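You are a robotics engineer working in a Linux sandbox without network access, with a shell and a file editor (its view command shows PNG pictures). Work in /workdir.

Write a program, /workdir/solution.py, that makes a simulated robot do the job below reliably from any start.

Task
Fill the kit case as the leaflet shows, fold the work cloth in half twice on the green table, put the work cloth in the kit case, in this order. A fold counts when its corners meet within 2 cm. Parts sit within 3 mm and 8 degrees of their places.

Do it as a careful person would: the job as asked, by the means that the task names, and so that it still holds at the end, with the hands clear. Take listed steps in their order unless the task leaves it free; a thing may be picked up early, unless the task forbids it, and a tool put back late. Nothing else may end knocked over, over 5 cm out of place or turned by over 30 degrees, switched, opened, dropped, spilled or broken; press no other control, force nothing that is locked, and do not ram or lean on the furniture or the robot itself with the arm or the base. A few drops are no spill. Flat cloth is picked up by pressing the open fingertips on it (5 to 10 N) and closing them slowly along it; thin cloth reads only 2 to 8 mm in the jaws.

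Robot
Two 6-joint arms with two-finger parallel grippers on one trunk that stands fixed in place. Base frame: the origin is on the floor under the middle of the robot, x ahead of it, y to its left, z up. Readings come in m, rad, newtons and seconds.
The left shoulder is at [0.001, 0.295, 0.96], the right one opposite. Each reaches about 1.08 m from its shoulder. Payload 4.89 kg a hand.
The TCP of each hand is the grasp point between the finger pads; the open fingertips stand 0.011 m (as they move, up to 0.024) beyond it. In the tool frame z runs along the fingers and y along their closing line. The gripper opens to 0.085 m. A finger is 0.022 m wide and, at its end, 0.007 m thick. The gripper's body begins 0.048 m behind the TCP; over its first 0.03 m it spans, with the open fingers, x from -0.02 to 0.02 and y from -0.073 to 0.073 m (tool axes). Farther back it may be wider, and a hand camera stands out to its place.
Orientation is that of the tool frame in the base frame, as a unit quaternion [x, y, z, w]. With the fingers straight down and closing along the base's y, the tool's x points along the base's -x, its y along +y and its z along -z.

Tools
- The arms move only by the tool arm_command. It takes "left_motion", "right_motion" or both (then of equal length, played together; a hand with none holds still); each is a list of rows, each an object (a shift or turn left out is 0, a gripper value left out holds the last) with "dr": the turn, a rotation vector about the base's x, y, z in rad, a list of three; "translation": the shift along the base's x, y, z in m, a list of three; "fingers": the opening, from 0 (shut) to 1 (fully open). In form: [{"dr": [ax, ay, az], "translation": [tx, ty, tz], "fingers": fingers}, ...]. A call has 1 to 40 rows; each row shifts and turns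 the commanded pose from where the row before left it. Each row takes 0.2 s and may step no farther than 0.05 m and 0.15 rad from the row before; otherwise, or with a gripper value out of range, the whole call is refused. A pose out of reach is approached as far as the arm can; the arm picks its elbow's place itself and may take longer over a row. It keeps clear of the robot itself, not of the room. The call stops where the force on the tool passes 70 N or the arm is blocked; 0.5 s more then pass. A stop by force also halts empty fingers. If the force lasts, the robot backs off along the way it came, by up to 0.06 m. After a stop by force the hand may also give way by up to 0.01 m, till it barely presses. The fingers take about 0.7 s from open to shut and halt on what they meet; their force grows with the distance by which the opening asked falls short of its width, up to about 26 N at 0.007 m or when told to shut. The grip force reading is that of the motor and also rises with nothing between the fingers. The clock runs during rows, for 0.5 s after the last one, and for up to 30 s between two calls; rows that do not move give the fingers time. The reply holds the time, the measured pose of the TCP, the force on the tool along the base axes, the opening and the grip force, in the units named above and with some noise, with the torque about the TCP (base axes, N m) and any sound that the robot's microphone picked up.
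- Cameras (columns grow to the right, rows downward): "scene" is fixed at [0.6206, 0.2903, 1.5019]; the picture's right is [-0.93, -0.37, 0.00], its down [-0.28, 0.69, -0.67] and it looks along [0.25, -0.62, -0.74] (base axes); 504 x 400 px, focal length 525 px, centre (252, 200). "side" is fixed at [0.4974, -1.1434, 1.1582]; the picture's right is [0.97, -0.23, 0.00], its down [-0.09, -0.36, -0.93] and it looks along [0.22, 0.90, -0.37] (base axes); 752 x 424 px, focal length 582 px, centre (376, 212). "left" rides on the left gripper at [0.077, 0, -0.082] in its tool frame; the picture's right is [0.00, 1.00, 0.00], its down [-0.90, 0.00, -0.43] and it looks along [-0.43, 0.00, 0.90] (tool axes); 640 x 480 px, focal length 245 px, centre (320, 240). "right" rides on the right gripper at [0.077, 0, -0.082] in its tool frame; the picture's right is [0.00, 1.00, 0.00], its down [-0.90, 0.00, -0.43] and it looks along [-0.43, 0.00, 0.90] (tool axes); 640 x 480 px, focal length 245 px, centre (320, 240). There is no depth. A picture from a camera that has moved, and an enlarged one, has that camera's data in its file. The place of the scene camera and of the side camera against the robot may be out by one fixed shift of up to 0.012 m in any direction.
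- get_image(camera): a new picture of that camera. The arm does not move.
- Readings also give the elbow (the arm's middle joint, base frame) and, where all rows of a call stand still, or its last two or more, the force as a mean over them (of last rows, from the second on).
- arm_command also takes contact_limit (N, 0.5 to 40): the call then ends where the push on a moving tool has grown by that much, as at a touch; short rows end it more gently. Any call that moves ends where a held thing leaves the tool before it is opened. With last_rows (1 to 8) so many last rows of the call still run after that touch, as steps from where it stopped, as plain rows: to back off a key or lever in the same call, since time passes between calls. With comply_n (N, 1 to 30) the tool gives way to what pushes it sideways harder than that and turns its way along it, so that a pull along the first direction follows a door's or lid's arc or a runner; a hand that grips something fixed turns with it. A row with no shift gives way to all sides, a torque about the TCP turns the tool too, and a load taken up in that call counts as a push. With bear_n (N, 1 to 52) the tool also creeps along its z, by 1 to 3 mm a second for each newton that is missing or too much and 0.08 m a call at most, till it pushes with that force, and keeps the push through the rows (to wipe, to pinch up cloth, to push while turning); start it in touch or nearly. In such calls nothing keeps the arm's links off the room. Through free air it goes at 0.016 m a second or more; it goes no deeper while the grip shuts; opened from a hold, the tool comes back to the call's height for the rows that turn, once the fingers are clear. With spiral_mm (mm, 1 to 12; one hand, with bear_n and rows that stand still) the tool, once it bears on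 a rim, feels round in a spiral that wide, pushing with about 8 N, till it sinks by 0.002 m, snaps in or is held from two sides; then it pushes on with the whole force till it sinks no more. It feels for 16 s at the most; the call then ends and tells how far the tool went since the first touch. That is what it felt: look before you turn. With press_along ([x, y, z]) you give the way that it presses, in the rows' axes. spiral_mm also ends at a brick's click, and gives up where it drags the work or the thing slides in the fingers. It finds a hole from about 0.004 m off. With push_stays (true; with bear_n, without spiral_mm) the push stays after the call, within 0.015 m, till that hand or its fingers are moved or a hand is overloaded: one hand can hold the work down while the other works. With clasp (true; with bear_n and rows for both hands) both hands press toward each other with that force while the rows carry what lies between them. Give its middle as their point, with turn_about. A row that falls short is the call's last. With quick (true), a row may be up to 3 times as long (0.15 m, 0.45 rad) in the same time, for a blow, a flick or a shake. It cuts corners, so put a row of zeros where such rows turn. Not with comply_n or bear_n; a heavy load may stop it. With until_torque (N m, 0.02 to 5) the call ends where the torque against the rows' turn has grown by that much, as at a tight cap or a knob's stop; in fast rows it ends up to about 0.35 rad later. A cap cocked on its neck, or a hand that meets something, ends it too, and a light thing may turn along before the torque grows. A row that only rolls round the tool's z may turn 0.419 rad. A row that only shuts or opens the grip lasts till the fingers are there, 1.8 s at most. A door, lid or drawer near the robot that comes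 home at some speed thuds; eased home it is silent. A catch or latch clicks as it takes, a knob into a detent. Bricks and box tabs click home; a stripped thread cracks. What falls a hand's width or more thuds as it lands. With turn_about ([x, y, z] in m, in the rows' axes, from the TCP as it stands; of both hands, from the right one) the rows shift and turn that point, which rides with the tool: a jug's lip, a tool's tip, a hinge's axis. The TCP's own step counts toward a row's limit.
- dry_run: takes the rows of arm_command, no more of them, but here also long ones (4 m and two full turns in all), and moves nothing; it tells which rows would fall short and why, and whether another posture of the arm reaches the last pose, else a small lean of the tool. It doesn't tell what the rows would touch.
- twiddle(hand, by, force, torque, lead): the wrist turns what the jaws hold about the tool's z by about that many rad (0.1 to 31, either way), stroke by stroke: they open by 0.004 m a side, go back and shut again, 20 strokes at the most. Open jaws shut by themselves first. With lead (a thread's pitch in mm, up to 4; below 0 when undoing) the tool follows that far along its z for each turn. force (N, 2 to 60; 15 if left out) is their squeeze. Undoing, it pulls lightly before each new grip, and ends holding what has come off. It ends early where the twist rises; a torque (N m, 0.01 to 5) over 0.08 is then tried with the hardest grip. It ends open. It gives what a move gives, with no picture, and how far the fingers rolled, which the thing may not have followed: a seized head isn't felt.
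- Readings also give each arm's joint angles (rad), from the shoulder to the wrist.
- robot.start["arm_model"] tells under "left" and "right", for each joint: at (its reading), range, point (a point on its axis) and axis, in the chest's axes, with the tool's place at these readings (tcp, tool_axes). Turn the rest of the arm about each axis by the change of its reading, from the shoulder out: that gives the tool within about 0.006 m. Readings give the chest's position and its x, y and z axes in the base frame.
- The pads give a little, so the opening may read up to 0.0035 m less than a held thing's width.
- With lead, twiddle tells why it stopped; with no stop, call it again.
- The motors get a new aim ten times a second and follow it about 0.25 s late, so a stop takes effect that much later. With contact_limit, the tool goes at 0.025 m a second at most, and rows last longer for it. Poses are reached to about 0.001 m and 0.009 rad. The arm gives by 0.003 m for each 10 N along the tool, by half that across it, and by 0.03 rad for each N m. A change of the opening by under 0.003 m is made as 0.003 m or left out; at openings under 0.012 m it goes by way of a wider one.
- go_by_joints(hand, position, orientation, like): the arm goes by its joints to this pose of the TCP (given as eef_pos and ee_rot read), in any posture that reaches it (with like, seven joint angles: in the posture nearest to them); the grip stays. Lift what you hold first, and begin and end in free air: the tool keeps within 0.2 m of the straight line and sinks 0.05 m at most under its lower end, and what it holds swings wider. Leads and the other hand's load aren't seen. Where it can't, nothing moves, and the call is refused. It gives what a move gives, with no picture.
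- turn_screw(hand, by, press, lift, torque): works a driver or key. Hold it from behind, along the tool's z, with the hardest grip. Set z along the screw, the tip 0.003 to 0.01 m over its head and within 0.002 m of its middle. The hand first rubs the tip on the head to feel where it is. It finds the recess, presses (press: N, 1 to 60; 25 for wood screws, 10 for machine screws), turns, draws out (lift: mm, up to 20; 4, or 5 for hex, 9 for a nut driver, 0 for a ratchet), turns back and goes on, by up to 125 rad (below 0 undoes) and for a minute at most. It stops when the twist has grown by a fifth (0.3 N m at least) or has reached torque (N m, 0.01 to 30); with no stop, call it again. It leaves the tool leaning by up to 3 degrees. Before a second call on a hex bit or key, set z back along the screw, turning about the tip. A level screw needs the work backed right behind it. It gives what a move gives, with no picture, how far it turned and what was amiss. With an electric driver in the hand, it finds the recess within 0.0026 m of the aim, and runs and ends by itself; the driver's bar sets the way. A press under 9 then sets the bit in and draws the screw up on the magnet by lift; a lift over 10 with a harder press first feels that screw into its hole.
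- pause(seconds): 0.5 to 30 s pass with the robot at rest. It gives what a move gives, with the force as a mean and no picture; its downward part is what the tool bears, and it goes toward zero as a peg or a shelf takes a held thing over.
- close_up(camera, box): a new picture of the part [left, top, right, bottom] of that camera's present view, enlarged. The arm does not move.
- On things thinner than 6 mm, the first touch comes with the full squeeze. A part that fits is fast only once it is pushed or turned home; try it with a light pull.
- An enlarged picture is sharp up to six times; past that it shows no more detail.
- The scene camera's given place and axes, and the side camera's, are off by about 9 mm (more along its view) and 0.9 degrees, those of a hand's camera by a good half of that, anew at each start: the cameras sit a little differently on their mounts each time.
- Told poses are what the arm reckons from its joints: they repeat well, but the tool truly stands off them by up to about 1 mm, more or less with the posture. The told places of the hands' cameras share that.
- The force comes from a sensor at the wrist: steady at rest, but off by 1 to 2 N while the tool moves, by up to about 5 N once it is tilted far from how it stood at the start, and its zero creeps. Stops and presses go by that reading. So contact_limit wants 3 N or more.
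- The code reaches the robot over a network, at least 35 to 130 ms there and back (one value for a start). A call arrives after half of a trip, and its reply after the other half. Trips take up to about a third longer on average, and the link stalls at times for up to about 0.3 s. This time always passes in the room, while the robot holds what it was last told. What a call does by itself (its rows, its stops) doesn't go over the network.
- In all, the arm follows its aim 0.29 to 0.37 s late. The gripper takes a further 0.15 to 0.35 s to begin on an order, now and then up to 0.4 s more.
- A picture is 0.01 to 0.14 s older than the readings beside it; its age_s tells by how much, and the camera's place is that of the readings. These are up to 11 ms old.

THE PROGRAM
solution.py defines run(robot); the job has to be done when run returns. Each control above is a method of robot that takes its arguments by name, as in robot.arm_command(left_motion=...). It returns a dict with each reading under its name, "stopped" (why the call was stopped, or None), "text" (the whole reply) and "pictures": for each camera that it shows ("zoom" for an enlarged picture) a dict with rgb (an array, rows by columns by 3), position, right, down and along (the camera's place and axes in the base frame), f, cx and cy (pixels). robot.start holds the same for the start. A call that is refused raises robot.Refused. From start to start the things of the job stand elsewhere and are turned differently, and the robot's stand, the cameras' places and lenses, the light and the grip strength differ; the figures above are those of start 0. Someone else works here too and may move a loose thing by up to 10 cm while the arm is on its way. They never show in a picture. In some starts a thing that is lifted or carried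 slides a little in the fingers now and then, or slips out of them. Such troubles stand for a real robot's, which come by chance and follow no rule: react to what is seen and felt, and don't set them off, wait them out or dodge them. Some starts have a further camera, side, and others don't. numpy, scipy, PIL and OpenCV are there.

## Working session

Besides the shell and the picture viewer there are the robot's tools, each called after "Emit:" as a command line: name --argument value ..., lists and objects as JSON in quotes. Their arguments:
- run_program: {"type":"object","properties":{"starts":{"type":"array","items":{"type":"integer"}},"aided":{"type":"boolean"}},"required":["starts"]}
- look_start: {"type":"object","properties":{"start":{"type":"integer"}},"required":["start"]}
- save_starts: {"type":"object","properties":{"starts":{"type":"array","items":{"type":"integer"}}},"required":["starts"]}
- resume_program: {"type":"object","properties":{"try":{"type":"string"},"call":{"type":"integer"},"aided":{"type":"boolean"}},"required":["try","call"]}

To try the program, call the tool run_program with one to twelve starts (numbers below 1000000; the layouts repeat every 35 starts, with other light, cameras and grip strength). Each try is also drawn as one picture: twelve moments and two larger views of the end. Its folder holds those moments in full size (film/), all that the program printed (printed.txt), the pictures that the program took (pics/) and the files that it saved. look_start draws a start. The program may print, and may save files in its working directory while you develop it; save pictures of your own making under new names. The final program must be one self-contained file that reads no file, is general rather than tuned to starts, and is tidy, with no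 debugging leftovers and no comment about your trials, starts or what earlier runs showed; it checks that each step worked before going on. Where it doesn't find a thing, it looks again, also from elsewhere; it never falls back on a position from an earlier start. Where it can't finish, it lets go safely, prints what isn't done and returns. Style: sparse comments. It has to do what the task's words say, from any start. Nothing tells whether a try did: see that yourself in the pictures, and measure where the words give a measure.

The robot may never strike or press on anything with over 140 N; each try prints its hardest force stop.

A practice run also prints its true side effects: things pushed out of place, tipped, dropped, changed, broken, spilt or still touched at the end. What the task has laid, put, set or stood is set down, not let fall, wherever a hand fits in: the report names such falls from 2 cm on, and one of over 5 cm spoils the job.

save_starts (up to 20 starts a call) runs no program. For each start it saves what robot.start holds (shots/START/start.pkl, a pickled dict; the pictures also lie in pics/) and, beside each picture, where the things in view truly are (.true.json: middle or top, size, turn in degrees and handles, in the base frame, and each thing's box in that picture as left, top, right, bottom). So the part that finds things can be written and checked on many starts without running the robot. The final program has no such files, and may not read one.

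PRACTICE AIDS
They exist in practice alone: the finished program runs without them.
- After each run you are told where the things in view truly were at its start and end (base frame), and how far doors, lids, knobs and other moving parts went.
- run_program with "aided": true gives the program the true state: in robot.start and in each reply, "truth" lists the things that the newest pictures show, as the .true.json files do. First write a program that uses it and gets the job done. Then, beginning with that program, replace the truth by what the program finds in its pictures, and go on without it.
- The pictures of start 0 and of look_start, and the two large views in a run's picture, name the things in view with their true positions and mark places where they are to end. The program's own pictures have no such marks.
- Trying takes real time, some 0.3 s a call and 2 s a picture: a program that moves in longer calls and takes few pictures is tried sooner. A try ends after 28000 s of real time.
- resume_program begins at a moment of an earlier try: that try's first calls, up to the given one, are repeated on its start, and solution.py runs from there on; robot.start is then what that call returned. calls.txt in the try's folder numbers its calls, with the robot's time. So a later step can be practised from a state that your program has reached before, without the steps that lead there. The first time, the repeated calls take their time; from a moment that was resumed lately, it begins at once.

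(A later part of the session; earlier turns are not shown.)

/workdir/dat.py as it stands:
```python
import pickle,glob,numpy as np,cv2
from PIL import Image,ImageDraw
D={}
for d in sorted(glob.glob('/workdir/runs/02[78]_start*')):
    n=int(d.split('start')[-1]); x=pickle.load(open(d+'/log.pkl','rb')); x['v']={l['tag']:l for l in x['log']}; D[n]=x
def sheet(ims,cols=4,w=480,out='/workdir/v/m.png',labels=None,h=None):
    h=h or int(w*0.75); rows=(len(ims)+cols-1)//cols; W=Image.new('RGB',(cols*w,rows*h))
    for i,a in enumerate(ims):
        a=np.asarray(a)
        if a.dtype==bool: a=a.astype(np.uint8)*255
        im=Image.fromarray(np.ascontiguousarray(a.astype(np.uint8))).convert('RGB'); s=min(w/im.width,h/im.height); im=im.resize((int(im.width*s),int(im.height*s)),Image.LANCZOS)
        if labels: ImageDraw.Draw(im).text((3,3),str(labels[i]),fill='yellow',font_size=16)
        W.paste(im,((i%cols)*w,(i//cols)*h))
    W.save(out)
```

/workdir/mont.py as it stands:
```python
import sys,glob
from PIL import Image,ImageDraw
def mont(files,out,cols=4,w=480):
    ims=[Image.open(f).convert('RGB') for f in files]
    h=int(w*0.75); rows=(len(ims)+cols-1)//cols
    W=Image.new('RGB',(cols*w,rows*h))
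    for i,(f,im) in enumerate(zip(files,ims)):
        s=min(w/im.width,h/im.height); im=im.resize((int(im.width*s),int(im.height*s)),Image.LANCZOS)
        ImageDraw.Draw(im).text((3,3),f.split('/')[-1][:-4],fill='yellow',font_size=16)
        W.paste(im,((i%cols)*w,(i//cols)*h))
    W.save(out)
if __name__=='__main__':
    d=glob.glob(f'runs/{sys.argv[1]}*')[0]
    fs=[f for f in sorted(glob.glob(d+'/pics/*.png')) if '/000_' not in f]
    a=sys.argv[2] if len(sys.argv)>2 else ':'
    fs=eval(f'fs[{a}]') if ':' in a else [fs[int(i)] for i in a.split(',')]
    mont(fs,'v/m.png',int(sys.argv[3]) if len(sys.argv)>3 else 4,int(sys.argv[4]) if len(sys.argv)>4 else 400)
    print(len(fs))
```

```bash
cd /workdir; cat src/d_cell.py src/e_kit.py
```

```text
def finger_solids(width):
    """Pads, links and body of the gripper as convex solids in the tool's frame."""
    gap, tip = width / 2 + 0.001, TIP - tip_rise(width)
    pad = [(0.011, gap, gap + 0.007, tip), (0.011, gap, gap + 0.007, tip - 0.038)]
    link = [(0.011, gap + 0.006, gap + 0.014, tip - 0.01), (0.016, gap + 0.006, gap + 0.022, tip - 0.037)]
    knuckle = [link[1], (0.021, 0.012, 0.06 + gap / 3, -0.05)]
    body = [(0.024, 0, 0.075, -0.046), (0.038, 0, 0.075, -0.07)]
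    return [np.array([(sx * x, sy * y, z) for x, *ys, z in solid for y in ys for sx in (-1, 1)])
            for solid in (pad, link, knuckle, body) for sy in (-1, 1)]


class Cell(Arms):
    """The robot with its right hand camera and what it knows of the table."""

    PARK = pose((0.45, 0.3), 1.05)

    def __init__(self, robot):
        super().__init__(robot)
        self.mount, self.gain = np.zeros(6), 1.0
        self.parts, self.case = kit(), None

    def look(self, point=None, half=0.1):
        """A picture from the resting hand, enlarged to half metres either side of the point."""
        self.rest()
        tcp, rot = self.frame()
        if point is None:
            picture = self.robot.get_image(camera="right")["pictures"]["right"]
        else:
            lens = self.robot.start["pictures"]["right"]
            axes = np.array([lens["right"], lens["down"], lens["along"]])
            axes = (rot * Rotation.from_quat(self.robot.start["right_ee_rot"]).inv()).apply(axes)
            d = axes @ (point - tcp - rot.apply(CAMERA)) - self.mount[:3]
            size = np.array(lens["rgb"].shape[1::-1]) / 2
            box = size * np.clip(half * lens["f"] / max(d[2], 0.05) / size[0], 1 / 6, 1)
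            middle = np.clip(size + lens["f"] * d[:2] / max(d[2], 0.05), box, 2 * size - box)
            corners = [int(v) for v in np.r_[middle - box, middle + box]]
            picture = self.robot.close_up(camera="right", box=corners)["pictures"]["zoom"]
        view = View(picture, self.mount, self.gain)
        view.hidden = view.cover([tcp + rot.apply(solid) for solid in finger_solids(self.width())], 0.0005)
        return view

    def travel(self, goal, height=0.87, **options):
        """Goes up, across at a safe height, and down to the goal."""
        now = self.at()
        height = max(height, min(now[2], goal[2]))
        way = [raised(p, max(0, height - p[2])) for p in (now, goal)]
        way = way[int(now[2] > height - 0.002):] + [goal] * int(goal[2] < height - 0.002)
        return self.move(way, **options)

    def reaching(self, xy, heights, yaw, limit=0.795):
        """The smallest tilt with which the right hand gets to these heights above xy, or None."""
        for tilt in np.arange(0, 31, 3) * DEG:
            if all(stretch("right", pose(xy, z, yaw, 0, tilt)) < limit for z in heights):
                return tilt
        return None

    def survey(self):
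        """Finds the case from high up, and calibrates the camera on its pockets."""
        self.move(left=self.PARK, right=pose((0.70, -0.27), 1.05), jaws=JAW)
        for spot in ((0.70, -0.27), (0.72, -0.05), (0.68, -0.45), (0.66, -0.2)):
            self.travel(pose(spot, 1.05))
            self.gain = 1.0
            self.gain = balance(self.look())
            self.case = find_case(self.look(), (0.8, spot[1]), 0.3)
            if self.case and self.calibrate():
                return
        raise Trouble("the kit case was not found")

    def calibrate(self):
        foam, views = self.case.world(Case.FOAM_MIDDLE), []
        for yaw, z, tilt in ((-70, 0.80, 0), (-20, 0.95, 20), (120, 0.88, -15), (110, 0.80, 0), (40, 0.80, 10)):
            self.move(pose(foam, z, yaw * DEG, 0, tilt * DEG))
            views.append(self.look(level(foam, FOAM), 0.14))
        fitted = fit_mount(views, self.case, self.parts)
        if fitted:
            self.mount, self.case = fitted
        return bool(fitted)

    def check_case(self, view):
        """Finds the case anew in a view that shows most of it."""
        case = find_case(view, self.case.xy, 0.14)
        if not case or case.refine(view, self.parts) < 25:
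            return False
        self.case = case
        for part in self.parts:
            if part.seated:
                part.pos, part.rot = level(case.world(part.pocket), FLOOR), about_z(case.yaw)
        return True

    def relocate_case(self):
        for z, aside in ((0.95, 0.0), (1.02, 0.06), (1.02, -0.08), (0.9, 0.0)):
            self.travel(pose(self.case.world((-0.07, aside)), z))
            if self.check_case(self.look(level(self.case.world((-0.04, 0)), FOAM), 0.3)):
                return
        raise Trouble("the kit case was lost from sight")

    def overlook(self, xy, half, height=0.36):
        """Brings the camera to this height over the table, with xy amid the part of its view that the hand leaves."""
        for tilt in np.arange(0, 41, 4) * DEG:
            goal = pose(xy, TABLE + height, 0, 0, tilt)
            goal[:3] += attitude(goal).apply(UP * TIP - CAMERA) - [height * np.tan(tilt + 10 * DEG), 0, 0]
            if stretch("right", goal) < 0.79:
                break
        self.travel(goal)
        return self.look(level(xy, TABLE), half)


def finger_gap(p, width, obstacles):
    """Least distance from the fingers, opened to this width, to the points."""
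    d = attitude(p).inv().apply(obstacles - p[:3]) + UP * tip_rise(width)
    thickness = 0.007 + np.clip(-d[:, 2] - 0.03, 0, 0.02)
    across = np.maximum(width / 2 - np.abs(d[:, 1]), np.abs(d[:, 1]) - width / 2 - thickness)
    out = np.c_[np.abs(d[:, 0]) - 0.011, across, d[:, 2]]
    return np.min(np.linalg.norm(np.maximum(out, 0), axis=1) + np.minimum(out.max(axis=1), 0))


class Filler:
    """Moves the parts from the tray to their pockets."""

    CARRY = 0.822

    def __init__(self, cell):
        self.cell = cell
        self.held = None

    def run(self):
        self.find_all()
        for part in self.cell.parts:
            for _ in range(5):
                if self.pick(part) and self.place(part):
                    break
            else:
                raise Trouble(f"the {part.name} is not in its pocket")

    def find_all(self):
        cell = self.cell
        for shift in ((0, 0), (-0.03, 0.08), (0, -0.1), (0.04, 0.02)):
            middle = cell.case.world((-0.02, 0.2)) + shift
            cell.travel(pose(middle - [0.03, 0], 1.0))
            view = cell.look(level(middle, RIM), 0.27)
            for part in cell.parts:
                if part.pos is None:
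                    score, pos, rot = find_standing(view, part, middle, 0.17)
                    if score > 0.2:
                        part.pos, part.rot = pos, rot
            if all(part.pos is not None for part in cell.parts):
                break
        else:
            raise Trouble("not all parts were found")
        block = next(part for part in cell.parts if not part.round)
        for part in cell.parts:
            if part.round:
                part.rot = about_z(wrap(yaw_of(block.rot), np.pi / 2))

    def obstacles(self, part):
        case = self.cell.case
        edges = [rectangle(half, 40)[0] + middle for half, middle in
                 ((Case.FOAM_HALF, Case.FOAM_MIDDLE), (Case.HALF, 0), (Case.BAY_HALF, Case.BAY))]
        points = [level(case.world(np.vstack(edges)), z) for z in (RIM, RIM - 0.005)]
        for other in self.cell.parts:
            if other is not part:
                rim = (circle(other.half[0], 24) if other.round else rectangle(other.half))[0]
                points += [other.pos + other.rot.apply(level(rim, z)) for z in np.linspace(0, other.height, 7)]
        return np.vstack(points)

    def plan_grip(self, part):
        """The grip with most room for the fingers both at the part and at its pocket."""
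        cell, obstacles, width = self.cell, self.obstacles(part), 2 * part.half[0]
        pocket, spin = cell.case.world(part.pocket), cell.case.yaw - yaw_of(part.rot)
        depth = min(0.026, part.height - 0.013) - tip_rise(width)
        if part.round:
            grips = [(yaw, yaw + wrap(spin)) for yaw in cell.case.yaw - wrap(spin) + np.arange(-90, 121, 15) * DEG]
        else:
            start = wrap(yaw_of(part.rot) + np.pi / 2, np.pi)
            grips = [(yaw, cell.case.yaw + end) for yaw in (start, start + np.pi) for end in (-np.pi / 2, np.pi / 2)
                     if yaw < 2.3]
        best = None
        for yaw, end in grips:
            tilts = [cell.reaching(xy, (z + depth, self.CARRY + depth), angle)
                     for xy, z, angle in ((part.pos, part.pos[2], yaw), (pocket, FLOOR, end))]
            if None in tilts:
                continue
            grip = pose(part.pos, part.pos[2] + depth, yaw, 0, max(tilts))
            room = min(finger_gap(grip, width + 0.014, obstacles) - 0.002,
                       finger_gap(pose(pocket, FLOOR + depth, end, 0, max(tilts)), width + 0.005, obstacles))
            worth = min(room, 0.005) - 0.004 * max(tilts) - 0.0005 * abs(yaw - 0.8) - 0.0002 * abs(end + 0.1 - yaw)
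            if best is None or worth > best[0]:
                best = (worth, grip, end)
        if best is None:
            raise Trouble(f"the {part.name} is out of reach")
        return best[1], best[2] - cell.case.yaw

    def spot(self, part, span):
        """Looks for the part from where the hand is; says whether it was seen."""
        view = self.cell.look(part.middle(), span + 0.04)
        score, pos, rot = find_standing(view, part, part.pos, span)
        if score > 0.25:
            part.pos, part.rot = pos, rot
        return score > 0.25

    def confirm(self, part):
        """Checks that the part is between the open fingers, and measures it once more."""
        view = self.cell.look(part.middle(), 0.055)
        part.pos, part.rot, share = fit_part(view, part, part.pos, part.rot, SLIDE[:2] if part.round else SLIDE)
        return share > 0.4

    def search(self, part):
        cell, centre = self.cell, part.pos[:2]
        for z, shift, span in ((0.95, (0, 0), 0.13), (1.0, (-0.06, 0.06), 0.2), (1.0, (-0.06, -0.08), 0.25)):
            xy = np.minimum(centre + shift, [0.8, 0.1])
            cell.travel(pose(xy, z, 0, 0, cell.reaching(xy, [z], 0) or 0), jaws=JAW)
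            if self.spot(part, span):
                return
        raise Trouble(f"the {part.name} was not found")

    def pick(self, part):
        cell, width = self.cell, 2 * part.half[0]
        for _ in range(5):
            grip, self.end = self.plan_grip(part)
            cell.travel(raised(grip, 0.82 - grip[2]), 0.835, jaws=width + 0.014)
            if not self.spot(part, 0.03):
                self.search(part)
            elif np.linalg.norm(part.pos[:2] - grip[:2]) < 0.008:
                break
        else:
            return False
        grip[:2] = part.pos[:2]
        if not part.round:
            grip[3] += wrap(yaw_of(part.rot) + np.pi / 2 - grip[3], np.pi)
        cell.move(raised(grip, part.pos[2] + part.height + 0.012 - grip[2]))
        touched = cell.move(grip, step=0.01, contact_limit=6)
        if touched or not self.confirm(part):
            cell.move(raised(grip, 0.83 - grip[2]))
            return False
        cell.grip([width + 0.003, width - 0.008, width - 0.008])
        if abs(cell.width() - width + 0.001) > 0.004:
            cell.grip([width + 0.014])
            cell.move(raised(grip, 0.83 - grip[2]))
            return False
        tcp, rot = cell.frame()
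        self.held = rot.inv().apply(part.pos - tcp) * [1, 0, 1], rot.inv() * part.rot
        self.grip = grip
        return True

    def carried(self):
        tcp, rot = self.cell.frame()
        return tcp + rot.apply(self.held[0]), rot * self.held[1]

    def aim(self, part, z):
        """The hand's pose that holds the part upright with its foot at z over its pocket."""
        case, axis = self.cell.case, self.held[1].apply(UP)
        p = pose(case.world(part.pocket), z, case.yaw + self.end, 0, np.arctan2(-axis[0], -axis[2]))
        if not part.round:
            p[3] += wrap(case.yaw - yaw_of(attitude(p) * self.held[1]), np.pi)
        p[:3] += attitude(p).apply(UP * TIP - self.held[0])
        return p

    def holding(self, part):
        return self.cell.width() > 2 * part.half[0] - 0.004

    def measure_held(self, view, part):
        """Fits the part between the fingers, where it may have slid or swung."""
        tcp, hand = self.cell.frame()
        pos, rot = self.carried()
        sideways = np.r_[hand.apply([0, 1, 0]), 0, 0, 0]
        part.pos, part.rot, share = fit_part(view, part, pos, rot, np.array([sideways]), (0.001, 0.0006))
        self.held = hand.inv().apply(part.pos - tcp), hand.inv() * part.rot
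        return share

    def line_up(self, part):
        """Brings the part just over its pocket; says whether it is still in the hand."""
        cell = self.cell
        for _ in range(4):
            over = self.aim(part, self.CARRY)
            cell.travel(over, over[2], step=0.03)
            view = cell.look(level(cell.case.world((-0.05, 0)), FOAM), 0.3)
            part.pos, part.rot = self.carried()
            if not self.holding(part):
                return False
            if not cell.check_case(view):
                cell.relocate_case()
            elif np.linalg.norm((self.aim(part, self.CARRY) - over)[:2]) < 0.01:
                break
        cell.move(self.aim(part, FOAM + 0.022), step=0.02)
        view = cell.look(level(cell.case.world(part.pocket), FOAM), 0.12)
        if not self.holding(part):
            return False
        self.measure_held(view, part)
        cell.case.refine(view, cell.parts, (0.0015, 0.0008))
        return True

    def insert(self, part, spiral):
        cell, still = self.cell, {"right": [{"translation": [0, 0, 0]}] * 4}
        goal = self.aim(part, FOAM + 0.004)
        cell.move(goal, step=0.01)
        cell.rest()
        cell.move(goal)
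        cell.move(raised(goal, -0.028), step=0.004, contact_limit=5)
        for search in ({}, {"spiral_mm": spiral}):
            if self.carried()[0][2] > FLOOR + 0.004:
                cell.play(still, bear_n=6, press_along=[0, 0, -1], **search)
        return self.carried()[0][2] < FOAM - 0.006

    def let_go(self, part):
        cell = self.cell
        part.pos, part.rot = self.carried()
        cell.grip([2 * part.half[0] + 0.005])
        cell.move(raised(cell.at(), 0.86 - cell.at()[2]), step=0.02)

    def sits(self, view, part):
        pos, rot = level(self.cell.case.world(part.pocket), FLOOR), about_z(self.cell.case.yaw)
        found, rot, share = fit_part(view, part, pos, rot, SLIDE[:2] if part.round else SLIDE)
        return np.linalg.norm(found - pos) < 0.003 and share > 0.3

    def place(self, part):
        cell, home = self.cell, self.grip
        for spiral in (3, 4, 6):
            if not self.line_up(part):
                self.search(part)
                return False
            if self.insert(part, spiral):
                break
        else:
            cell.travel(raised(home, 0.025), home[2] + self.CARRY - TRAY, step=0.03)
            cell.move(raised(home, -0.01), step=0.004, contact_limit=4)
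            self.let_go(part)
            return False
        self.let_go(part)
        part.seated = True
        view = cell.look(level(cell.case.world((-0.05, 0)), FOAM), 0.25)
        part.seated = cell.check_case(view) and self.sits(view, part)
        return part.seated
```

```bash
cd /workdir; cat src/f_fold.py; cat src/x_full.py
```

```text
def hand_gap(p, width, obstacles):
    """Least distance to the points from the gripper's thin linkage, its core, the box on its back and its camera."""
    x, y, z = attitude(p).inv().apply(obstacles - p[:3]).T
    finger = width / 2 + 0.013
    links = np.interp(-z, [0.04, 0.046, 0.1, 0.125], [finger, finger + 0.017, 0.069, 0.038])
    core = [np.interp(-z, [0.04, 0.06, 0.12, 0.125], half)
            for half in ([0.011, 0.02, 0.02, 0.038], [finger, finger, 0.03, 0.038])]
    solids = ([abs(x) - 0.0135, abs(y) - links, z], [abs(x) - core[0], abs(y) - core[1], z],
              [abs(x + 0.042) - 0.012, abs(y) - 0.02, abs(z + 0.127) - 0.021],
              [abs(x - 0.075) - 0.028, abs(y) - 0.024, abs(z + 0.115) - 0.022])
    return min(np.max(gaps, axis=0).min() for gaps in solids)


class Stance:
    """The hands' poses for the first fold; far is where the cloth's ends are to land, in the cloth's frame."""

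    SPOTS = {"left": 0.102, "right": -0.102}
    BIAS = {"left": 0.0025, "right": -0.002}
    LIFT = [(-0.01, 0.14, 35), (0, 0.13, 40)]
    LAY = [(-0.01, 0.105, 40), (-0.06, 0.08, 45), (-0.11, 0.045, 50), (-0.14, 0.022, 50)]
    LEAVE = [(-0.17, 0.04, 45), (-0.18, 0.10, 30), (-0.17, 0.15, 20)]

    def __init__(self, frame, lean, more, far):
        self.frame, self.lean, self.more, self.far = frame, lean, more, far

    def hands(self, x, z, roll):
        """Both hands on a line across the cloth, each with its lower fingertip corner over its spot."""
        leans = self.lean + self.more * np.clip((z - 0.03) / 0.07, 0, 1), 0.0
        return {hand: pose(self.frame.world((self.far + x, spot - 0.011 * np.cos(t) * np.sign(t))),
                           TABLE + z + 0.011 * np.sin(t), self.frame.yaw + np.pi / 2, -roll * DEG, -t)
                for (hand, spot), t in zip(self.SPOTS.items(), leans)}

    def path(self, points):
        return {hand: [self.hands(*p)[hand] for p in points] for hand in self.SPOTS}

    def centre_on(self, cloth):
        left, right = (cloth.world(cloth.halfway(y) + [self.BIAS[hand], 0]) for hand, y in self.SPOTS.items())
        self.frame = Frame((left + right) / 2, -np.arctan2(*(left - right)))


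class Folder:
    """Folds the cloth twice and lays it in the bay."""

    PINCH, SCOOP = 0.03, 0.06
    APPROACH = [(0.055, 0.03, 42), (0.05, -0.03, 47), (0.012, -0.028, 50), (0.006, 0.004, 50)]
    ARC = [(-0.95, 0.035, 47), (-0.7, 0.062, 25), (-0.2, 0.072, -5), (0.35, 0.058, -32), (0.75, 0.035, -40),
           (1, 0.018, -40)]
    DRAPE = [(0.085, 0.125), (0.078, 0.1), (0.052, 0.075), (0.022, 0.045), (0, 0.022)]

    def __init__(self, cell):
        self.cell = cell
        self.cloth, self.edges = None, None

    def run(self):
        self.survey()
        self.lay_out()
        self.first_fold()
        self.lay_out()
        self.second_fold()
        self.lay_out()
        self.stow()

    def survey(self):
        cell = self.cell
        for aside, height in ((-0.2, 0.42), (-0.3, 0.44), (-0.1, 0.4)):
            view = cell.overlook(cell.case.world((-0.02, aside)), 0.6, height)
            self.edges = table_edges(view, cell.case)
            if self.edges is not None and cell.check_case(view):
                self.cloth = find_cloth(view, cell.case.world((0, -0.3)), 0.4, 0.0, self.edges, TABLE + 0.002)
                if self.cloth:
                    return
        raise Trouble("the cloth was not found")

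    def see(self):
        """The cloth as it shows from above, in a frame turned about as it is thought to be."""
        xy, best = self.cloth.xy, None
        for half, height in ((0.27, 0.36), (0.4, 0.42), (0.55, 0.44)):
            view = self.cell.overlook(np.maximum(xy, self.edges + 0.1), half, height)
            seen = find_cloth(view, xy, half, self.cloth.yaw, self.edges, TABLE + 0.002)
            if seen:
                xy, best = seen.xy, seen
                if np.all((seen.world(seen.outline[~seen.sure]) - self.edges).min(axis=1) < 0.006):
                    break
        if not best:
            raise Trouble("the cloth was lost from sight")
        return best

    def obstacles(self):
        rim = self.cell.case.world(rectangle(Case.HALF, 60)[0])
        return np.vstack([level(rim, RIM)] + [part.body() for part in self.cell.parts])

    def shove(self, goal, spot=(0, 0)):
        """Presses the open fingers on that spot of the cloth and slides it into the given frame."""
        cell, frames = self.cell, (self.cloth, goal)
        twist = np.pi / 2 * np.round((self.cloth.yaw + goal.yaw) / np.pi)
        tilts = [cell.reaching(f.world(spot), (TABLE, TABLE + 0.06), f.yaw - twist) for f in frames]
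        if None in tilts:
            raise Trouble("the cloth is out of reach")
        z = TABLE + 0.011 * np.sin(max(tilts)) - tip_rise(JAW)
        start, end = (pose(f.world(spot), z, f.yaw - twist, 0, max(tilts)) for f in frames)
        cell.travel(raised(start, 0.025), jaws=JAW)
        self.touch("right", start)
        rows = cell.plan({"right": [raised(end, cell.at()[2] - z)]}, 0.015, 0.08)["right"]
        cell.play({"right": [{"translation": [0, 0, 0]}] * 2 + rows}, bear_n=4, press_along=[0, 0, -1])
        cell.move(raised(cell.at(), 0.06))
        self.cloth.xy, self.cloth.yaw = goal.xy, goal.yaw

    def touch(self, hand, goal):
        if not self.cell.move(**{hand: raised(goal, -0.012)}, contact_limit=3.5):
            raise Trouble("the table was not felt under the cloth")

    def bring(self, goal, spot=(0, 0)):
        """Slides the cloth until it is seen to lie in this frame."""
        for _ in range(4):
            if np.abs(goal.local(self.cloth.xy)).max() < 0.005 and abs(self.cloth.yaw - goal.yaw) < 2.5 * DEG:
                return
            self.shove(goal, spot)
            if not self.cloth.follow(self.see()):
                self.lay_out()
        raise Trouble("the cloth could not be slid into place")

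    def lay_out(self):
        """Brings the cloth wholly on the table and takes its outline."""
        for _ in range(4):
            self.cloth = self.see()
            if self.cloth.whole:
                return
            middle = self.edges[0] + 0.2, (self.obstacles()[:, 1].min() + self.edges[1]) / 2
            self.shove(Frame(middle, self.cloth.yaw - wrap(self.cloth.yaw, np.pi / 2)))
        raise Trouble("the cloth could not be laid out")

    def stance(self):
        """Where to fold: the left hand has to reach over the case, for which the cloth may hang over the edge."""
        case, obstacles, options = self.cell.case, self.obstacles(), []
        for hang, yaw, gap in product(np.arange(0, 0.101, 0.02), (0.0, np.clip(case.yaw, -0.15, 0.15)),
                                      (0.012, 0.022, 0.035, 0.05)):
            frame = Frame((self.edges[0] + 0.135 - hang, case.xy[1] - 0.2), yaw)
            beside = frame.local(obstacles)
            frame.xy = frame.world((0, beside[beside[:, 0] < 0.16, 1].min() - gap - 0.13))
            far = max(0.055, self.edges[0] + 0.14 - frame.xy[0])
            over = self.edges[1] + 0.02 - frame.world((0, Stance.SPOTS["right"]))[1]
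            for lean, more in product(np.arange(25, 46, 5) * DEG, (0, 10 * DEG)):
                stance = Stance(frame, lean, more, far)
                poses = [stance.hands(*p)["left"] for p in ((-far, 0, 0), *Stance.LIFT, *Stance.LAY[::3])]
                excess = max(stretch("left", p) for p in poses) - 0.803
                room = min(hand_gap(p, self.PINCH, obstacles) for p in (poses[0], poses[-1]))
                flaws = sum(max(0, v) for v in (excess, 0.008 - room, over))
                options.append((hang / 0.08 + (lean + more / 2) / (20 * DEG) - 4 * gap + 200 * flaws, stance))
        return min(options, key=lambda o: o[0])[1]

    def sharpen(self):
        """Measures the cloth from close by; says whether it still lies as it did."""
        cell, cloth = self.cell, self.cloth
        before = cloth.xy
        cell.travel(pose(cloth.world((0, 0.07)), TABLE + 0.1, cloth.yaw + np.pi / 2), jaws=self.PINCH)
        seen = find_cloth(cell.look(), cloth.xy, 0.2, cloth.yaw, self.edges, TABLE + 0.0015)
        return bool(seen) and cloth.follow(seen) and np.linalg.norm(cloth.xy - before) < 0.006

    def first_fold(self):
        """Both hands pinch the midline, lift it until the halves hang together and lay it towards the robot."""
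        cell = self.cell
        stance = self.stance()
        goal, far, lean = stance.frame, stance.far, stance.lean
        self.bring(goal, (max(-0.025, self.edges[0] + 0.035 - min(goal.xy[0], self.cloth.xy[0])), 0))
        if not self.sharpen():
            raise Trouble("sharpen")
        cloth = self.cloth
        stance.centre_on(cloth)
        down = stance.hands(-far, 0, 0)
        cell.move(down["right"] + [0, -0.03, 0.12, 0, 0, 0])
        cell.move(left=[pose((0.45, 0.0), 1.0, 0, 0, -lean / 2), down["left"] + [-0.05, 0.05, 0.2, -0.5, 0, 0]],
                  jaws=self.PINCH)
        cell.move(**stance.path([(-far, 0.08, 0), (-far, 0.012, 0)]))
        cell.move(**stance.path([(-far, 0.006, 0)]))
        for hand in down:
            self.touch(hand, raised(down[hand], -tip_rise(self.PINCH)))
        self.pinch(("left", "right"), self.PINCH, 7)
        cell.move(**stance.path([(-far, 0.06, 10), *Stance.LIFT]), step=0.02)
        cell.move(**stance.path(Stance.LAY), step=0.012)
        self.release(("left", "right"), -1, 4)
        cell.move(**stance.path(Stance.LEAVE), step=0.015)
        cell.move(left=[pose((0.5, -0.1), 1.0, 1.0, 0, -lean / 2), Cell.PARK],
                  right=[pose(cell.at()[:2], 0.92, 0.9), pose(cell.at()[:2] + [0.05, 0], 0.98)], jaws=JAW)
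        cloth.xy, cloth.yaw = cloth.world((far - 0.09, 0)), cloth.yaw + np.pi / 2

    def pinch(self, hands, opening, force):
        widths = [opening] * 2 + list(np.linspace(opening, 0, 9)) + [0] * 4
        if self.cell.grip(widths, hands, bear_n=force, press_along=[0, 0, -1]):
            self.cell.grip([0] * 5, hands, bear_n=force, press_along=[0, 0, -1])

    def release(self, hands, upper, steps):
        """Opens the leaning fingers while the lower one stays where it is."""
        shift = attitude(self.cell.at()).apply([0, 0.003 * upper, 0]).tolist()
        rows = [{"fingers": 0.1 * (k + 1), "translation": shift} for k in range(steps)]
        self.cell.play({hand: rows + [{"fingers": 0.1 * steps}] * 2 for hand in hands})

    def beside(self, x, tilt, out, z, roll, width=SCOOP):
        """The pose with the lower fingertip this far out from the table's side and above its top."""
        p = pose((x, self.edges[1] - out), TABLE + z, 0, roll * DEG, tilt)
        p[:3] += attitude(p).apply([0, width / 2, tip_rise(width)])
        return p

    def reaches(self, x, tilt):
        return all(stretch("right", self.beside(x, tilt, *p)) < 0.79 for p in self.APPROACH)

    def scoop(self, x, tilt=0.0):
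        """Takes what juts over the table's side by its faces, the lower finger coming up from below."""
        cell = self.cell
        way = [self.beside(x, tilt, *p) for p in self.APPROACH]
        cell.travel(way[0], jaws=self.SCOOP)
        cell.move(way[1:], step=0.01)
        widths = np.linspace(self.SCOOP, 0.004, 9)[1:]
        rows = cell.plan({"right": [self.beside(x, tilt, *self.APPROACH[-1], w) for w in widths]})["right"]
        if cell.play({"right": [{**row, "fingers": w / JAW} for row, w in zip(rows, widths)] + [{"fingers": 0}] * 3}):
            cell.move(self.beside(x, tilt, *self.APPROACH[-1], widths[-1]), jaws=0)

    def withdraw(self, side):
        p, way = self.cell.at(), side * heading(self.cell.at()[3] + np.pi / 2)
        self.cell.move([p + [*way * 0.03, 0.016, 0, 0, 0], p + [*way * 0.042, 0.06, 0, side * 20 * DEG, 0]], step=0.012)

    def berth(self):
        """The x for the second fold, and the hand's tilt, that keep the hand in reach and clear of the case."""
        obstacles, options = self.obstacles(), []
        for x, tilt in product(self.edges[0] + np.arange(0.14, 0.281, 0.02), np.arange(0, 21, 5) * DEG):
            if self.reaches(x + 0.012, tilt):
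                ends = [pose((x, self.edges[1] + y), TABLE + z, 0, -40 * DEG, tilt) for y, z in ((0.23, 0.02), (0.255, 0.04))]
                room = min(hand_gap(p, 0.026, obstacles) for p in ends)
                options.append((min(room, 0.02) - 0.03 * tilt - 0.02 * abs(x - self.edges[0] - 0.22), x, tilt, room))
        if not options:
            raise Trouble("the table's side is out of reach")
        self.room = max(options)[3]
        return max(options)[1:3]

    def second_fold(self):
        """The right hand takes the strip's end at the table's side and carries it over to the other end."""
        cell = self.cell
        x, tilt = self.berth()
        self.bring(Frame((x, self.edges[1] + self.cloth.size[0] / 2 - 0.028), np.pi / 2))
        cloth = self.cloth
        self.scoop(cloth.world((cloth.corners[0] + cloth.corners[3]) / 2)[0], tilt)
        start = cloth.local(cell.at())
        middle = (cloth.corners[0, 0] + cloth.corners[1, 0]) / 2
        radius = middle - start[0] - 0.004
        cell.move([pose(cloth.world((middle + radius * u, start[1])), TABLE + z, cloth.yaw - np.pi / 2, roll * DEG, tilt)
                   for u, z, roll in self.ARC], step=0.012)
        self.release(("right",), -1, 3)
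        self.withdraw(1)
        cloth.xy = cloth.world((0.065, 0))

    def stow(self):
        """Takes the packet by its four open corners, and drapes it into the bay."""
        cell = self.cell
        x = next((x for x in self.edges[0] + np.arange(0.2, 0.1, -0.01) if self.reaches(x, 0.0)), self.edges[0] + 0.1)
        self.bring(Frame((x + 0.01, self.edges[1] + self.cloth.size[0] / 2 - 0.032), -np.pi / 2))
        cloth = self.cloth
        self.scoop(cloth.world((cloth.size[0] / 2, -0.015))[0])
        p = cell.at()
        cell.move([p + [0, y, z, 0, -roll * DEG, 0] for y, z, roll in ((0.005, 0.035, 5), (0.04, 0.1, 25), (0.08, 0.165, 30))],
                  step=0.015)
        way = [pose(cell.case.world(Case.BAY + [-0.015, y - 0.032]), FLOOR + z, cell.case.yaw, 45 * DEG) for y, z in self.DRAPE]
        cell.move(raised(way[0], 0.04), step=0.02)
        view = cell.look(level(cell.case.xy, FOAM), 0.3)
        cell.check_case(view)
        cell.move(way, step=0.012)
        self.release(("right",), 1, 3)
        self.withdraw(-1)
        cell.overlook(cell.case.world(Case.BAY), 0.2, 0.3)
def run(robot):
    global SPY
    SPY = Spy(robot); cell = Cell(SPY); SPY.filler = Filler(cell); SPY.cell = cell
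    try:
        cell.survey(); SPY.filler.run(); Folder(cell).run()
    except Trouble as e:
        print('TROUBLE', e); builtins.print('TROUBLE', e)
    finally:
        finale(cell); pickle.dump(dict(log=SPY.log, mount=cell.mount, gain=cell.gain), open('log.pkl', 'wb'))
```

```bash
cd /workdir; cat src/x_log.py; cat fa.py; cat an.py; cat m2.py; ls; ls tries 2>/dev/null | tail -5
```

```text
import pickle, time, builtins
def print(*a):
    with open('dbg.txt', 'a') as f: builtins.print(*a, file=f)
np.set_printoptions(suppress=True, linewidth=200)
NAMES = dict(zip([p.name for p in kit()], ['mint kit spool','rose kit spool','blue bead tube','amber bead tube','wax block','clasp tin','glue stick','needle case']))
class Spy:
    def __init__(s, robot):
        s.robot = robot; s.start = robot.start; s.Refused = robot.Refused; s.T = {}; s.log = []; s.take(robot.start); s.n = 0; s.last = robot.start; s.tag = ''; s.filler = None; s.trace = 0
    def take(s, r):
        t = r.get('truth')
        if t:
            t = t['things'] if isinstance(t, dict) else t
            s.T.update({x['name'] + ('_top' if 'top' in x else ''): x for x in t})
    def __getattr__(s, name):
        def call(**kw):
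            r = getattr(s.robot, name)(**kw); s.take(r); s.n += 1
            if 'right_eef_pos' in r: s.last = r
            if name in ('get_image', 'close_up'):
                s.log.append(dict(n=s.n, tag=s.tag, pic=list(r['pictures'].values())[0], T=dict(s.T), state={k: v for k, v in s.last.items() if k.startswith(('right_', 'left_'))}, held=getattr(SPY, 'filler', None) and SPY.filler.held, case=SPY.cell.case and (SPY.cell.case.xy, SPY.cell.case.yaw)))
            if name == 'arm_command' and (r['stopped'] or 'spiral_mm' in kw):
                print('   [%d] stop:' % s.n, 'touch' if 'changed by' in str(r['stopped']) else r['stopped'], np.round(r['right_contact_force'], 1), [l for l in r['text'].split('\n') if not l.startswith(('left', 'right', 'time', 'chest', 'truth', 'stopped'))] or '')
            return r
        return call
def hook(cls, name, after=None, before=None):
    old = getattr(cls, name)
    def new(self, *a, **k):
        if before: before(self, *a, **k)
        r = old(self, *a, **k)
        if after: after(self, r, *a, **k)
        return r
    setattr(cls, name, new)
def mm(x): return np.round(np.array(x) * 1e3, 1)
def tru(part):
    t = SPY.T.get(NAMES[part.name]); return t
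def err(part, pos, rot):
    t = tru(part)
    return (mm(pos + rot.apply(UP * part.height / 2) - t['centre']), 'tilt', t['tilt']) if t else ''
def settag(t): SPY.tag = t
hook(Cell, 'survey', lambda s, r: print('mount', mm(s.mount[:3]), 'case', s.case.xy.round(4), round(s.case.yaw / DEG, 1)))
hook(Cell, 'check_case', lambda s, r, v: print('   case', r, mm(s.case.world((-0.09, 0)) - s._c.world((-0.09, 0))), round((s.case.yaw - s._c.yaw) / DEG, 2)), lambda s, v: setattr(s, '_c', s.case))
hook(Filler, 'pick', lambda s, r, p: print('  pick', r, 'w', mm(s.cell.width()), *([mm(s.held[0]), np.round(s.grip[3:] / DEG), round(s.end / DEG)] if r else [])), lambda s, p: (print(p.name, '[%d]' % SPY.n), settag('pick ' + p.name)))
hook(Filler, 'spot', lambda s, r, p, span: print('   spot', span, r, *err(p, p.pos, p.rot)))
hook(Filler, 'place', lambda s, r, p: print('  place', r), lambda s, p: settag('place ' + p.name))
def insp(s, r, view, part):
    print('   held', round(r, 2), *err(part, part.pos, part.rot), 'w', mm(s.cell.width()))
hook(Filler, 'measure_held', insp, lambda s, *a: setattr(s, '_h', s.held))
hook(Filler, 'insert', lambda s, r, part, sp: print('   seat', r, mm(s.carried()[0] - level(s.cell.case.world(part.pocket), FLOOR)), s.cell.force().round(1), 'calls', SPY.n - s._n), lambda s, *a: setattr(s, '_n', SPY.n))
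hook(Filler, 'sits', lambda s, r, v, p: print('   sits', r, mm(LAST['fit'][0] - p.pos), round(LAST['fit'][2], 2), *err(p, p.pos, p.rot)))
hook(Filler, 'confirm', lambda s, r, p: print('   confirm', r, *err(p, p.pos, p.rot), 'share', round(LAST['fit'][2], 2)))
LAST = {}
_fit = fit_part
def fit_part(*a, **k):
    LAST['fit'] = _fit(*a, **k); return LAST['fit']
def cl(tag, f=None):
    t = SPY.T.get('work cloth')
    if not t: return
    C = np.array(t.get('own_corners', t['corners'])); d = np.linalg.norm(C[:, None] - C, axis=2); iu = np.triu_indices(4, 1); ds = np.sort(d[iu])
    if f is not None: C = np.c_[f.local(C), C[:, 2] - TABLE]
    else: C = C - np.r_[C.mean(0)[:2], TABLE]
    print('  ', tag, 'pairs', np.round(ds * 1e3).astype(int).tolist(), np.round(C * 1e3).astype(int).tolist())
def sawn(s, r, *a, **k):
    print('   see [%d]' % SPY.n, r.xy.round(3), round(r.yaw / DEG, 1), 'size', mm(r.size), 'area', round(r.area * 1e4), r.whole, 'pred', mm(r.xy - s.cloth.xy), round((r.yaw - s.cloth.yaw) / DEG, 1)); cl('truth', r)
hook(Folder, 'see', sawn)
hook(Cloth, 'follow', lambda s, r, seen: (print('   follow', r, s.xy.round(3), round(s.yaw / DEG, 1)), cl('truth', s)))
hook(Folder, 'stance', lambda s, r: print('   stance', r.frame.xy.round(3), round(r.frame.yaw / DEG), 'lean', round(r.lean / DEG), round(r.more / DEG), round(r.far, 3), 'edges', s.edges.round(3)))
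hook(Folder, 'pinch', lambda s, r, h, *a: print('   pinch [%d]' % SPY.n, r, [(mm(s.cell.width(x)).item(), s.cell.force(x)[2].round(1).item(), mm(s.cell.at(x)[2] - TABLE).item()) for x in h]))
hook(Folder, 'scoop', lambda s, r, x, *a: print('   pinch scoop [%d]' % SPY.n, mm(s.cell.width()), s.cell.force().round(1)))
for name in ('first_fold', 'second_fold', 'stow'):
    hook(Folder, name, None, lambda s, name=name: (print(name, '[%d]' % SPY.n), settag(name)))
def C3():
    t = SPY.T.get('work cloth'); return np.array(t['own_corners'])
def fold_before(s, *a):
    if 'work cloth' not in SPY.T: return
    LAST['C'] = C3(); LAST['F'] = Frame(s.cloth.xy, s.cloth.yaw); LAST['off'] = LAST['F'].local(LAST['C'])
def fold_after(s, r, *a, **k):
    if 'C' not in LAST: return
    F = LAST['F']; B = F.local(LAST.pop('C')); A = F.local(C3()); far = B[:, 0] > 0
    P = C3(); d = np.linalg.norm(P[:, None] - P, axis=2)
    if np.ptp(B[:, 1]) > 0.2:
        e = [A[far & (B[:, 1] * k > 0)][0] - A[~far & (B[:, 1] * k > 0)][0] for k in (1, -1)]
        print('RES fold1 L', mm(e[0]).round(), 'R', mm(e[1]).round(), 'mid', mm(B.mean(0)).round(), 'size', mm(r.size).round(), round(r.area * 1e4))
    elif np.ptp(B[:, 0]) > 0.2:
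        print('RES fold2', mm(A[~far].mean(0) - A[far].mean(0)).round(), 'max', mm(d.max()).round(), 'mid', mm(B.mean(0)).round(), 'moved', mm(A[far].mean(0) - B[far].mean(0)).round(), 'size', mm(r.size).round(), round(r.area * 1e4))
hook(Folder, 'see', fold_after)
hook(Folder, 'pinch', None, fold_before)
hook(Folder, 'scoop', None, fold_before)
def trace(s, tag='', pics=False):
    SPY.get_image(camera='right')
    if pics: SPY.get_image(camera='left')
    if pics and 'side' in SPY.start['pictures']:
        c = SPY.start['pictures']['side']; d = np.array([c['right'], c['down'], c['along']]) @ (s.at()[:3] + [0, 0.04, -0.03] - np.array(c['position'])); u, v = c['cx'] + c['f'] * d[0] / d[2], c['cy'] + c['f'] * d[1] / d[2]
        u = np.clip(u, 100, 652); v = np.clip(v, 75, 349); SPY.close_up(camera='side', box=[int(u - 100), int(v - 75), int(u + 100), int(v + 75)])
    C = C3(); F = LAST['F']; B = LAST['off']; order = np.argsort(B[:, 0] // 0.5 * 10 + B[:, 1])
    print('TR', tag, np.round(np.c_[F.local(C), C[:, 2] - TABLE][order] * 1e3).astype(int).tolist(), mm(s.width()))
def finale(cell):
    t = SPY.T.get('work cloth')
    if t:
        P = C3(); print('RES end max', mm(np.linalg.norm(P[:, None] - P, axis=2).max()).round(), 'centre', mm(cell.case.local(np.array(t['centre'])) - Case.BAY).round(), 'z', mm(t['centre'][2] - FLOOR).round(), mm(P[:, 2] - FLOOR).round())
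def where(s, *a):
    if 'work cloth' not in SPY.T: return
    C = C3()[:, :2]; d = C[3] - C[2]; yaw = -np.arctan2(*d) - np.arctan2(2.0, 260); F = Frame((C[2] + C[3]) / 2 - turn(yaw) @ [0.1313, -0.001], yaw)
    if abs(yaw) < 0.5: print('NOTE hands', [mm(F.local(s.cell.at(x))).tolist() for x in ('left', 'right')], 'bias', mm(Stance.BIAS['left']), Stance.SPOTS['left'])
hook(Folder, 'pinch', None, where)
hook(Folder, 'berth', lambda s, r: print('NOTE berth', round(r[0] - s.edges[0], 2), round(r[1] / DEG), mm(s.room)))
import sys,glob,re
for d in sorted(glob.glob(f'runs/{sys.argv[1]}_start*'),key=lambda d:int(d.split('start')[-1])):
    print('==',d)
    for l in open(d+'/dbg.txt'):
        w=l.split()[0] if l.split() else ''
        if w in('RES','TROUBLE','pinch','stance','end','NOTE','TR') or 'stop:' in l and 'touch' not in l or 'follow False' in l:
            if w=='end': l=l.split(']')[0]
            if w=='stance': l=l.split('edges')[0]
            print('  ',re.sub(r' +',' ',l.strip()).replace('. ',' ').replace('[ ','[').replace('.]',']').replace('RES ','')[:170])
import sys,glob,re
import numpy as np
def nums(s): return [float(x) for x in re.findall(r'-?\d+\.?\d*',s)]
for d in sorted(glob.glob(f'runs/{sys.argv[1]}_start*'),key=lambda d:int(d.split('start')[-1])):
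    t=open(d+'/dbg.txt').read(); blocks=re.split(r'\n(?=\w)',t); ok=0; spir=0; print('==',d)
    for b in blocks[1:]:
        L=b.split('\n'); keep=[]
        for l in L[1:]:
            n=nums(l); w=l.split()[0] if l.split() else ''
            if 'False' in l or (w=='held' and (max(map(abs,n[1:4]))>2.5 or n[4]>1)) or (w=='seat' and (abs(n[2])>2 or n[-1]>6)) or ('stop' in l and 'touch' not in l) or (w=='case' and max(map(abs,n[:2]))>6) or (w in('spot','confirm') and max(map(abs,n[-4:-1] if w=='spot' else n[:3]))>3) or (w=='sits' and (n[3]<0.5 or max(map(abs,n[:2]))>2)) or (w=='spot' and n[0]>0.03): keep.append(re.sub(r' +',' ',l.strip()).replace('. ',' ').replace('[ ','[')[:130])
            spir+='went since' in l
        if keep or not L[0].endswith(']'): print(' ',L[0],'|',' | '.join(keep))
        else: ok+=1
    print('  plain:',ok,'spirals',spir)
from mont import *
import os
r=sys.argv[1]; ns=sys.argv[2].split(','); idx=[int(i) for i in sys.argv[3].split(',')]
fs=[]
for n in ns:
    f=[f for f in sorted(glob.glob(f'runs/{r}_start{n}/pics/*.png')) if '/000_' not in f]
    fs+=[f[min(i,len(f)-1)] for i in idx]
mont(fs,'v/m.png',int(sys.argv[5]) if len(sys.argv)>5 else len(idx),int(sys.argv[4]) if len(sys.argv)>4 else 320)
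all.txt
an.py
base.py
cal.pkl
cl.py
dat.py
dev.py
f0.py
fa.py
gains.pkl
ids.py
lib0.py
m2.py
mk.sh
mont.py
mounts.pkl
old
pics
rect.py
runs
shots
solution.py
src
start0
t1.py
t10.py
t11.py
t12.py
t13.py
t14.py
t15.py
t16.py
t17.py
t18.py
t19.py
t2.py
t20.py
t21.py
t22.py
t23.py
t24.py
t3.py
t4.py
t5.py
t6.py
t7.py
t8.py
t9.py
tm.py
v
```

```bash
cd /workdir; ls runs/053_start30 | head -20; grep -l "mint spool" runs/*/dbg.txt | sed 's/.*start//; s/\/.*//' | sort -n | uniq -c | tr '\n' ';'; echo; cat dev.py; cat mont.py; cat runs/053_start30/dbg.txt | sed -n '/^first_fold/,$p' | cut -c1-220
```

```text
calls.txt
dbg.txt
film
film.png
log.pkl
pics
printed.txt
solution.py
      2 0;      1 1;      1 2;      1 3;      1 4;      1 5;      1 6;      2 7;      1 8;      1 9;      1 10;      1 11;      1 12;      1 14;      1 18;      1 20;      1 30;      1 33;
from dat import *
import time
exec(''.join(open(f).read() for f in sorted(glob.glob('/workdir/src/[a-w]_*.py'))))
np.set_printoptions(suppress=True,linewidth=200)
NAMES=['mint kit spool','rose kit spool','blue bead tube','amber bead tube','wax block','clasp tin','glue stick','needle case']
def runlog(r,n):
    x=pickle.load(open(glob.glob(f'/workdir/runs/{r}_start{n}')[0]+'/log.pkl','rb'))
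    for l in x['log']:
        v=l['v']=View(l['pic'],x['mount'],x['gain']); st=l['state']; l['tcp']=np.array(st['right_eef_pos']); l['rot']=Rotation.from_quat(st['right_ee_rot'])
        v.hidden=v.cover([l['tcp']+l['rot'].apply(s) for s in finger_solids(st['right_width'])],0.0005)
    return x['log']
def draw(l,part,pos,rot,col=(255,255,0),im=None):
    v=l['v']; im=l['pic']['rgb'].copy() if im is None else im
    if pos is not None:
        for p in v.project(pos+rot.apply(contour(v,part,pos,rot)[0])): cv2.circle(im,tuple(np.round(p).astype(int).tolist()),1,col,-1)
    return im
def heldpose(l):
    rot=Rotation.from_quat(l['state']['right_ee_rot']); return np.array(l['state']['right_eef_pos'])+rot.apply(l['held'][0]),rot*l['held'][1]
PARTS={p.name:p for p in kit()}
import sys,glob
from PIL import Image,ImageDraw
def mont(files,out,cols=4,w=480):
    ims=[Image.open(f).convert('RGB') for f in files]
    h=int(w*0.75); rows=(len(ims)+cols-1)//cols
    W=Image.new('RGB',(cols*w,rows*h))
    for i,(f,im) in enumerate(zip(files,ims)):
        s=min(w/im.width,h/im.height); im=im.resize((int(im.width*s),int(im.height*s)),Image.LANCZOS)
        ImageDraw.Draw(im).text((3,3),f.split('/')[-1][:-4],fill='yellow',font_size=16)
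        W.paste(im,((i%cols)*w,(i//cols)*h))
    W.save(out)
if __name__=='__main__':
    d=glob.glob(f'runs/{sys.argv[1]}*')[0]
    fs=[f for f in sorted(glob.glob(d+'/pics/*.png')) if '/000_' not in f]
    a=sys.argv[2] if len(sys.argv)>2 else ':'
    fs=eval(f'fs[{a}]') if ':' in a else [fs[int(i)] for i in a.split(',')]
    mont(fs,'v/m.png',int(sys.argv[3]) if len(sys.argv)>3 else 4,int(sys.argv[4]) if len(sys.argv)>4 else 400)
    print(len(fs))
first_fold [228]
   stance [ 0.643 -0.514] 0 lean 35 0 0.065 edges [ 0.568 -0.7  ]
   [230] stop: touch [0.3 0.5 1. ] 
   see [235] [ 0.671 -0.514] 0.1 size [204.  254.5] area 532 False pred [28.   0.3] 0.1
   truth pairs [228, 230, 260, 260, 344, 348] [[-120, 132, -49], [-118, -128, -45], [107, -127, 1], [102, 133, 1]]
   follow True [ 0.643 -0.513] -0.0
   truth pairs [228, 230, 260, 260, 344, 348] [[-92, 131, -49], [-90, -129, -45], [135, -128, 1], [130, 132, 1]]
   follow True [ 0.644 -0.513] 0.1
   truth pairs [228, 230, 260, 260, 344, 348] [[-92, 132, -49], [-91, -128, -45], [134, -128, 1], [130, 132, 1]]
   [243] stop: touch [0.8 0.4 0.2] 
   [244] stop: touch [0.1 0.6 2.1] 
NOTE hands [[3.9, 90.8], [-0.5, -104.1]] bias 2.5 0.102
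   pinch [245] None [(2.1, 6.7, 8.3), (2.4, 7.0, 1.5)]
   see [253] [ 0.626 -0.516] 88.9 size [259. 115.] area 302 False pred [ 7.5 -2.5] -1.2
   truth pairs [2, 5, 260, 260, 261, 261] [[133, -63, 1], [-128, -56, 1], [-127, -57, 3], [133, -58, 3]]
RES fold1 L [-5.  0.] R [1. 1.] mid [21.  2.] size [259. 115.] 302
   [255] stop: touch [0.7 1.3 1.7] 
   see [260] [ 0.761 -0.534] 88.4 size [257.1 127.9] area 327 True pred [-7.5  1. ] -1.6
   truth pairs [2, 5, 260, 260, 261, 261] [[135, -66, 1], [-126, -66, 1], [-125, -67, 3], [135, -61, 3]]
second_fold [260]
NOTE berth 0.2 0 18.3
   [262] stop: touch [0.2 0.6 1.3] 
   see [267] [ 0.768 -0.585] 90.4 size [230.  127.5] area 291 False pred [ 0.2 15. ] 0.4
   truth pairs [2, 5, 255, 255, 255, 256] [[120, -67, 1], [-135, -65, -13], [-135, -66, -11], [120, -62, 3]]
   follow True [ 0.768 -0.598] 89.9
   truth pairs [2, 5, 255, 255, 255, 256] [[134, -66, 1], [-121, -66, -13], [-121, -67, -11], [134, -61, 3]]
   pinch scoop [270] 3.3 [1.5 1.4 1.7]
   see [276] [ 0.772 -0.527] 91.4 size [123.  127.8] area 163 True pred [4.  6.5] 1.4
   truth pairs [2, 6, 6, 7, 8, 8] [[61, -63, 1], [55, -62, 6], [57, -63, 5], [61, -57, 3]]
RES fold2 [-5. -2.] max 8.0 mid [  7. -65.] moved [-0.  0.] size [123. 128.] 163
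stow [276]
   [278] stop: touch [-0.6  0.7  1.7] 
   see [284] [ 0.78  -0.658] -88.0 size [ 84.1 129.8] area 112 False pred [ 1.5 13. ] 2.0
   truth pairs [8, 9, 10, 13, 17, 21] [[59, -68, -24], [65, -68, -4], [65, -68, -12], [64, -62, -20]]
   follow True [ 0.777 -0.676] -89.5
   truth pairs [8, 9, 10, 13, 17, 21] [[42, -63, -24], [48, -63, -4], [48, -63, -12], [47, -57, -20]]
   [286] stop: touch [ 0.2 -0.1  2.2] 
   see [291] [ 0.781 -0.656] -89.0 size [ 86.5 129.4] area 116 False pred [ 2.8 14.2] 1.0
   truth pairs [8, 9, 10, 14, 17, 22] [[61, -68, -22], [67, -67, -1], [67, -68, -9], [67, -62, -17]]
   follow True [ 0.777 -0.672] -90.0
   truth pairs [8, 9, 10, 14, 17, 22] [[47, -63, -22], [53, -62, -1], [53, -63, -9], [52, -57, -17]]
   pinch scoop [294] 4.8 [1.8 2.1 3.6]
   case True [-1.6  0.1] 0.34
RES end max 15.0 centre [ 4. -1.] z 9.0 [ 1. 14. 12. 12.]
```

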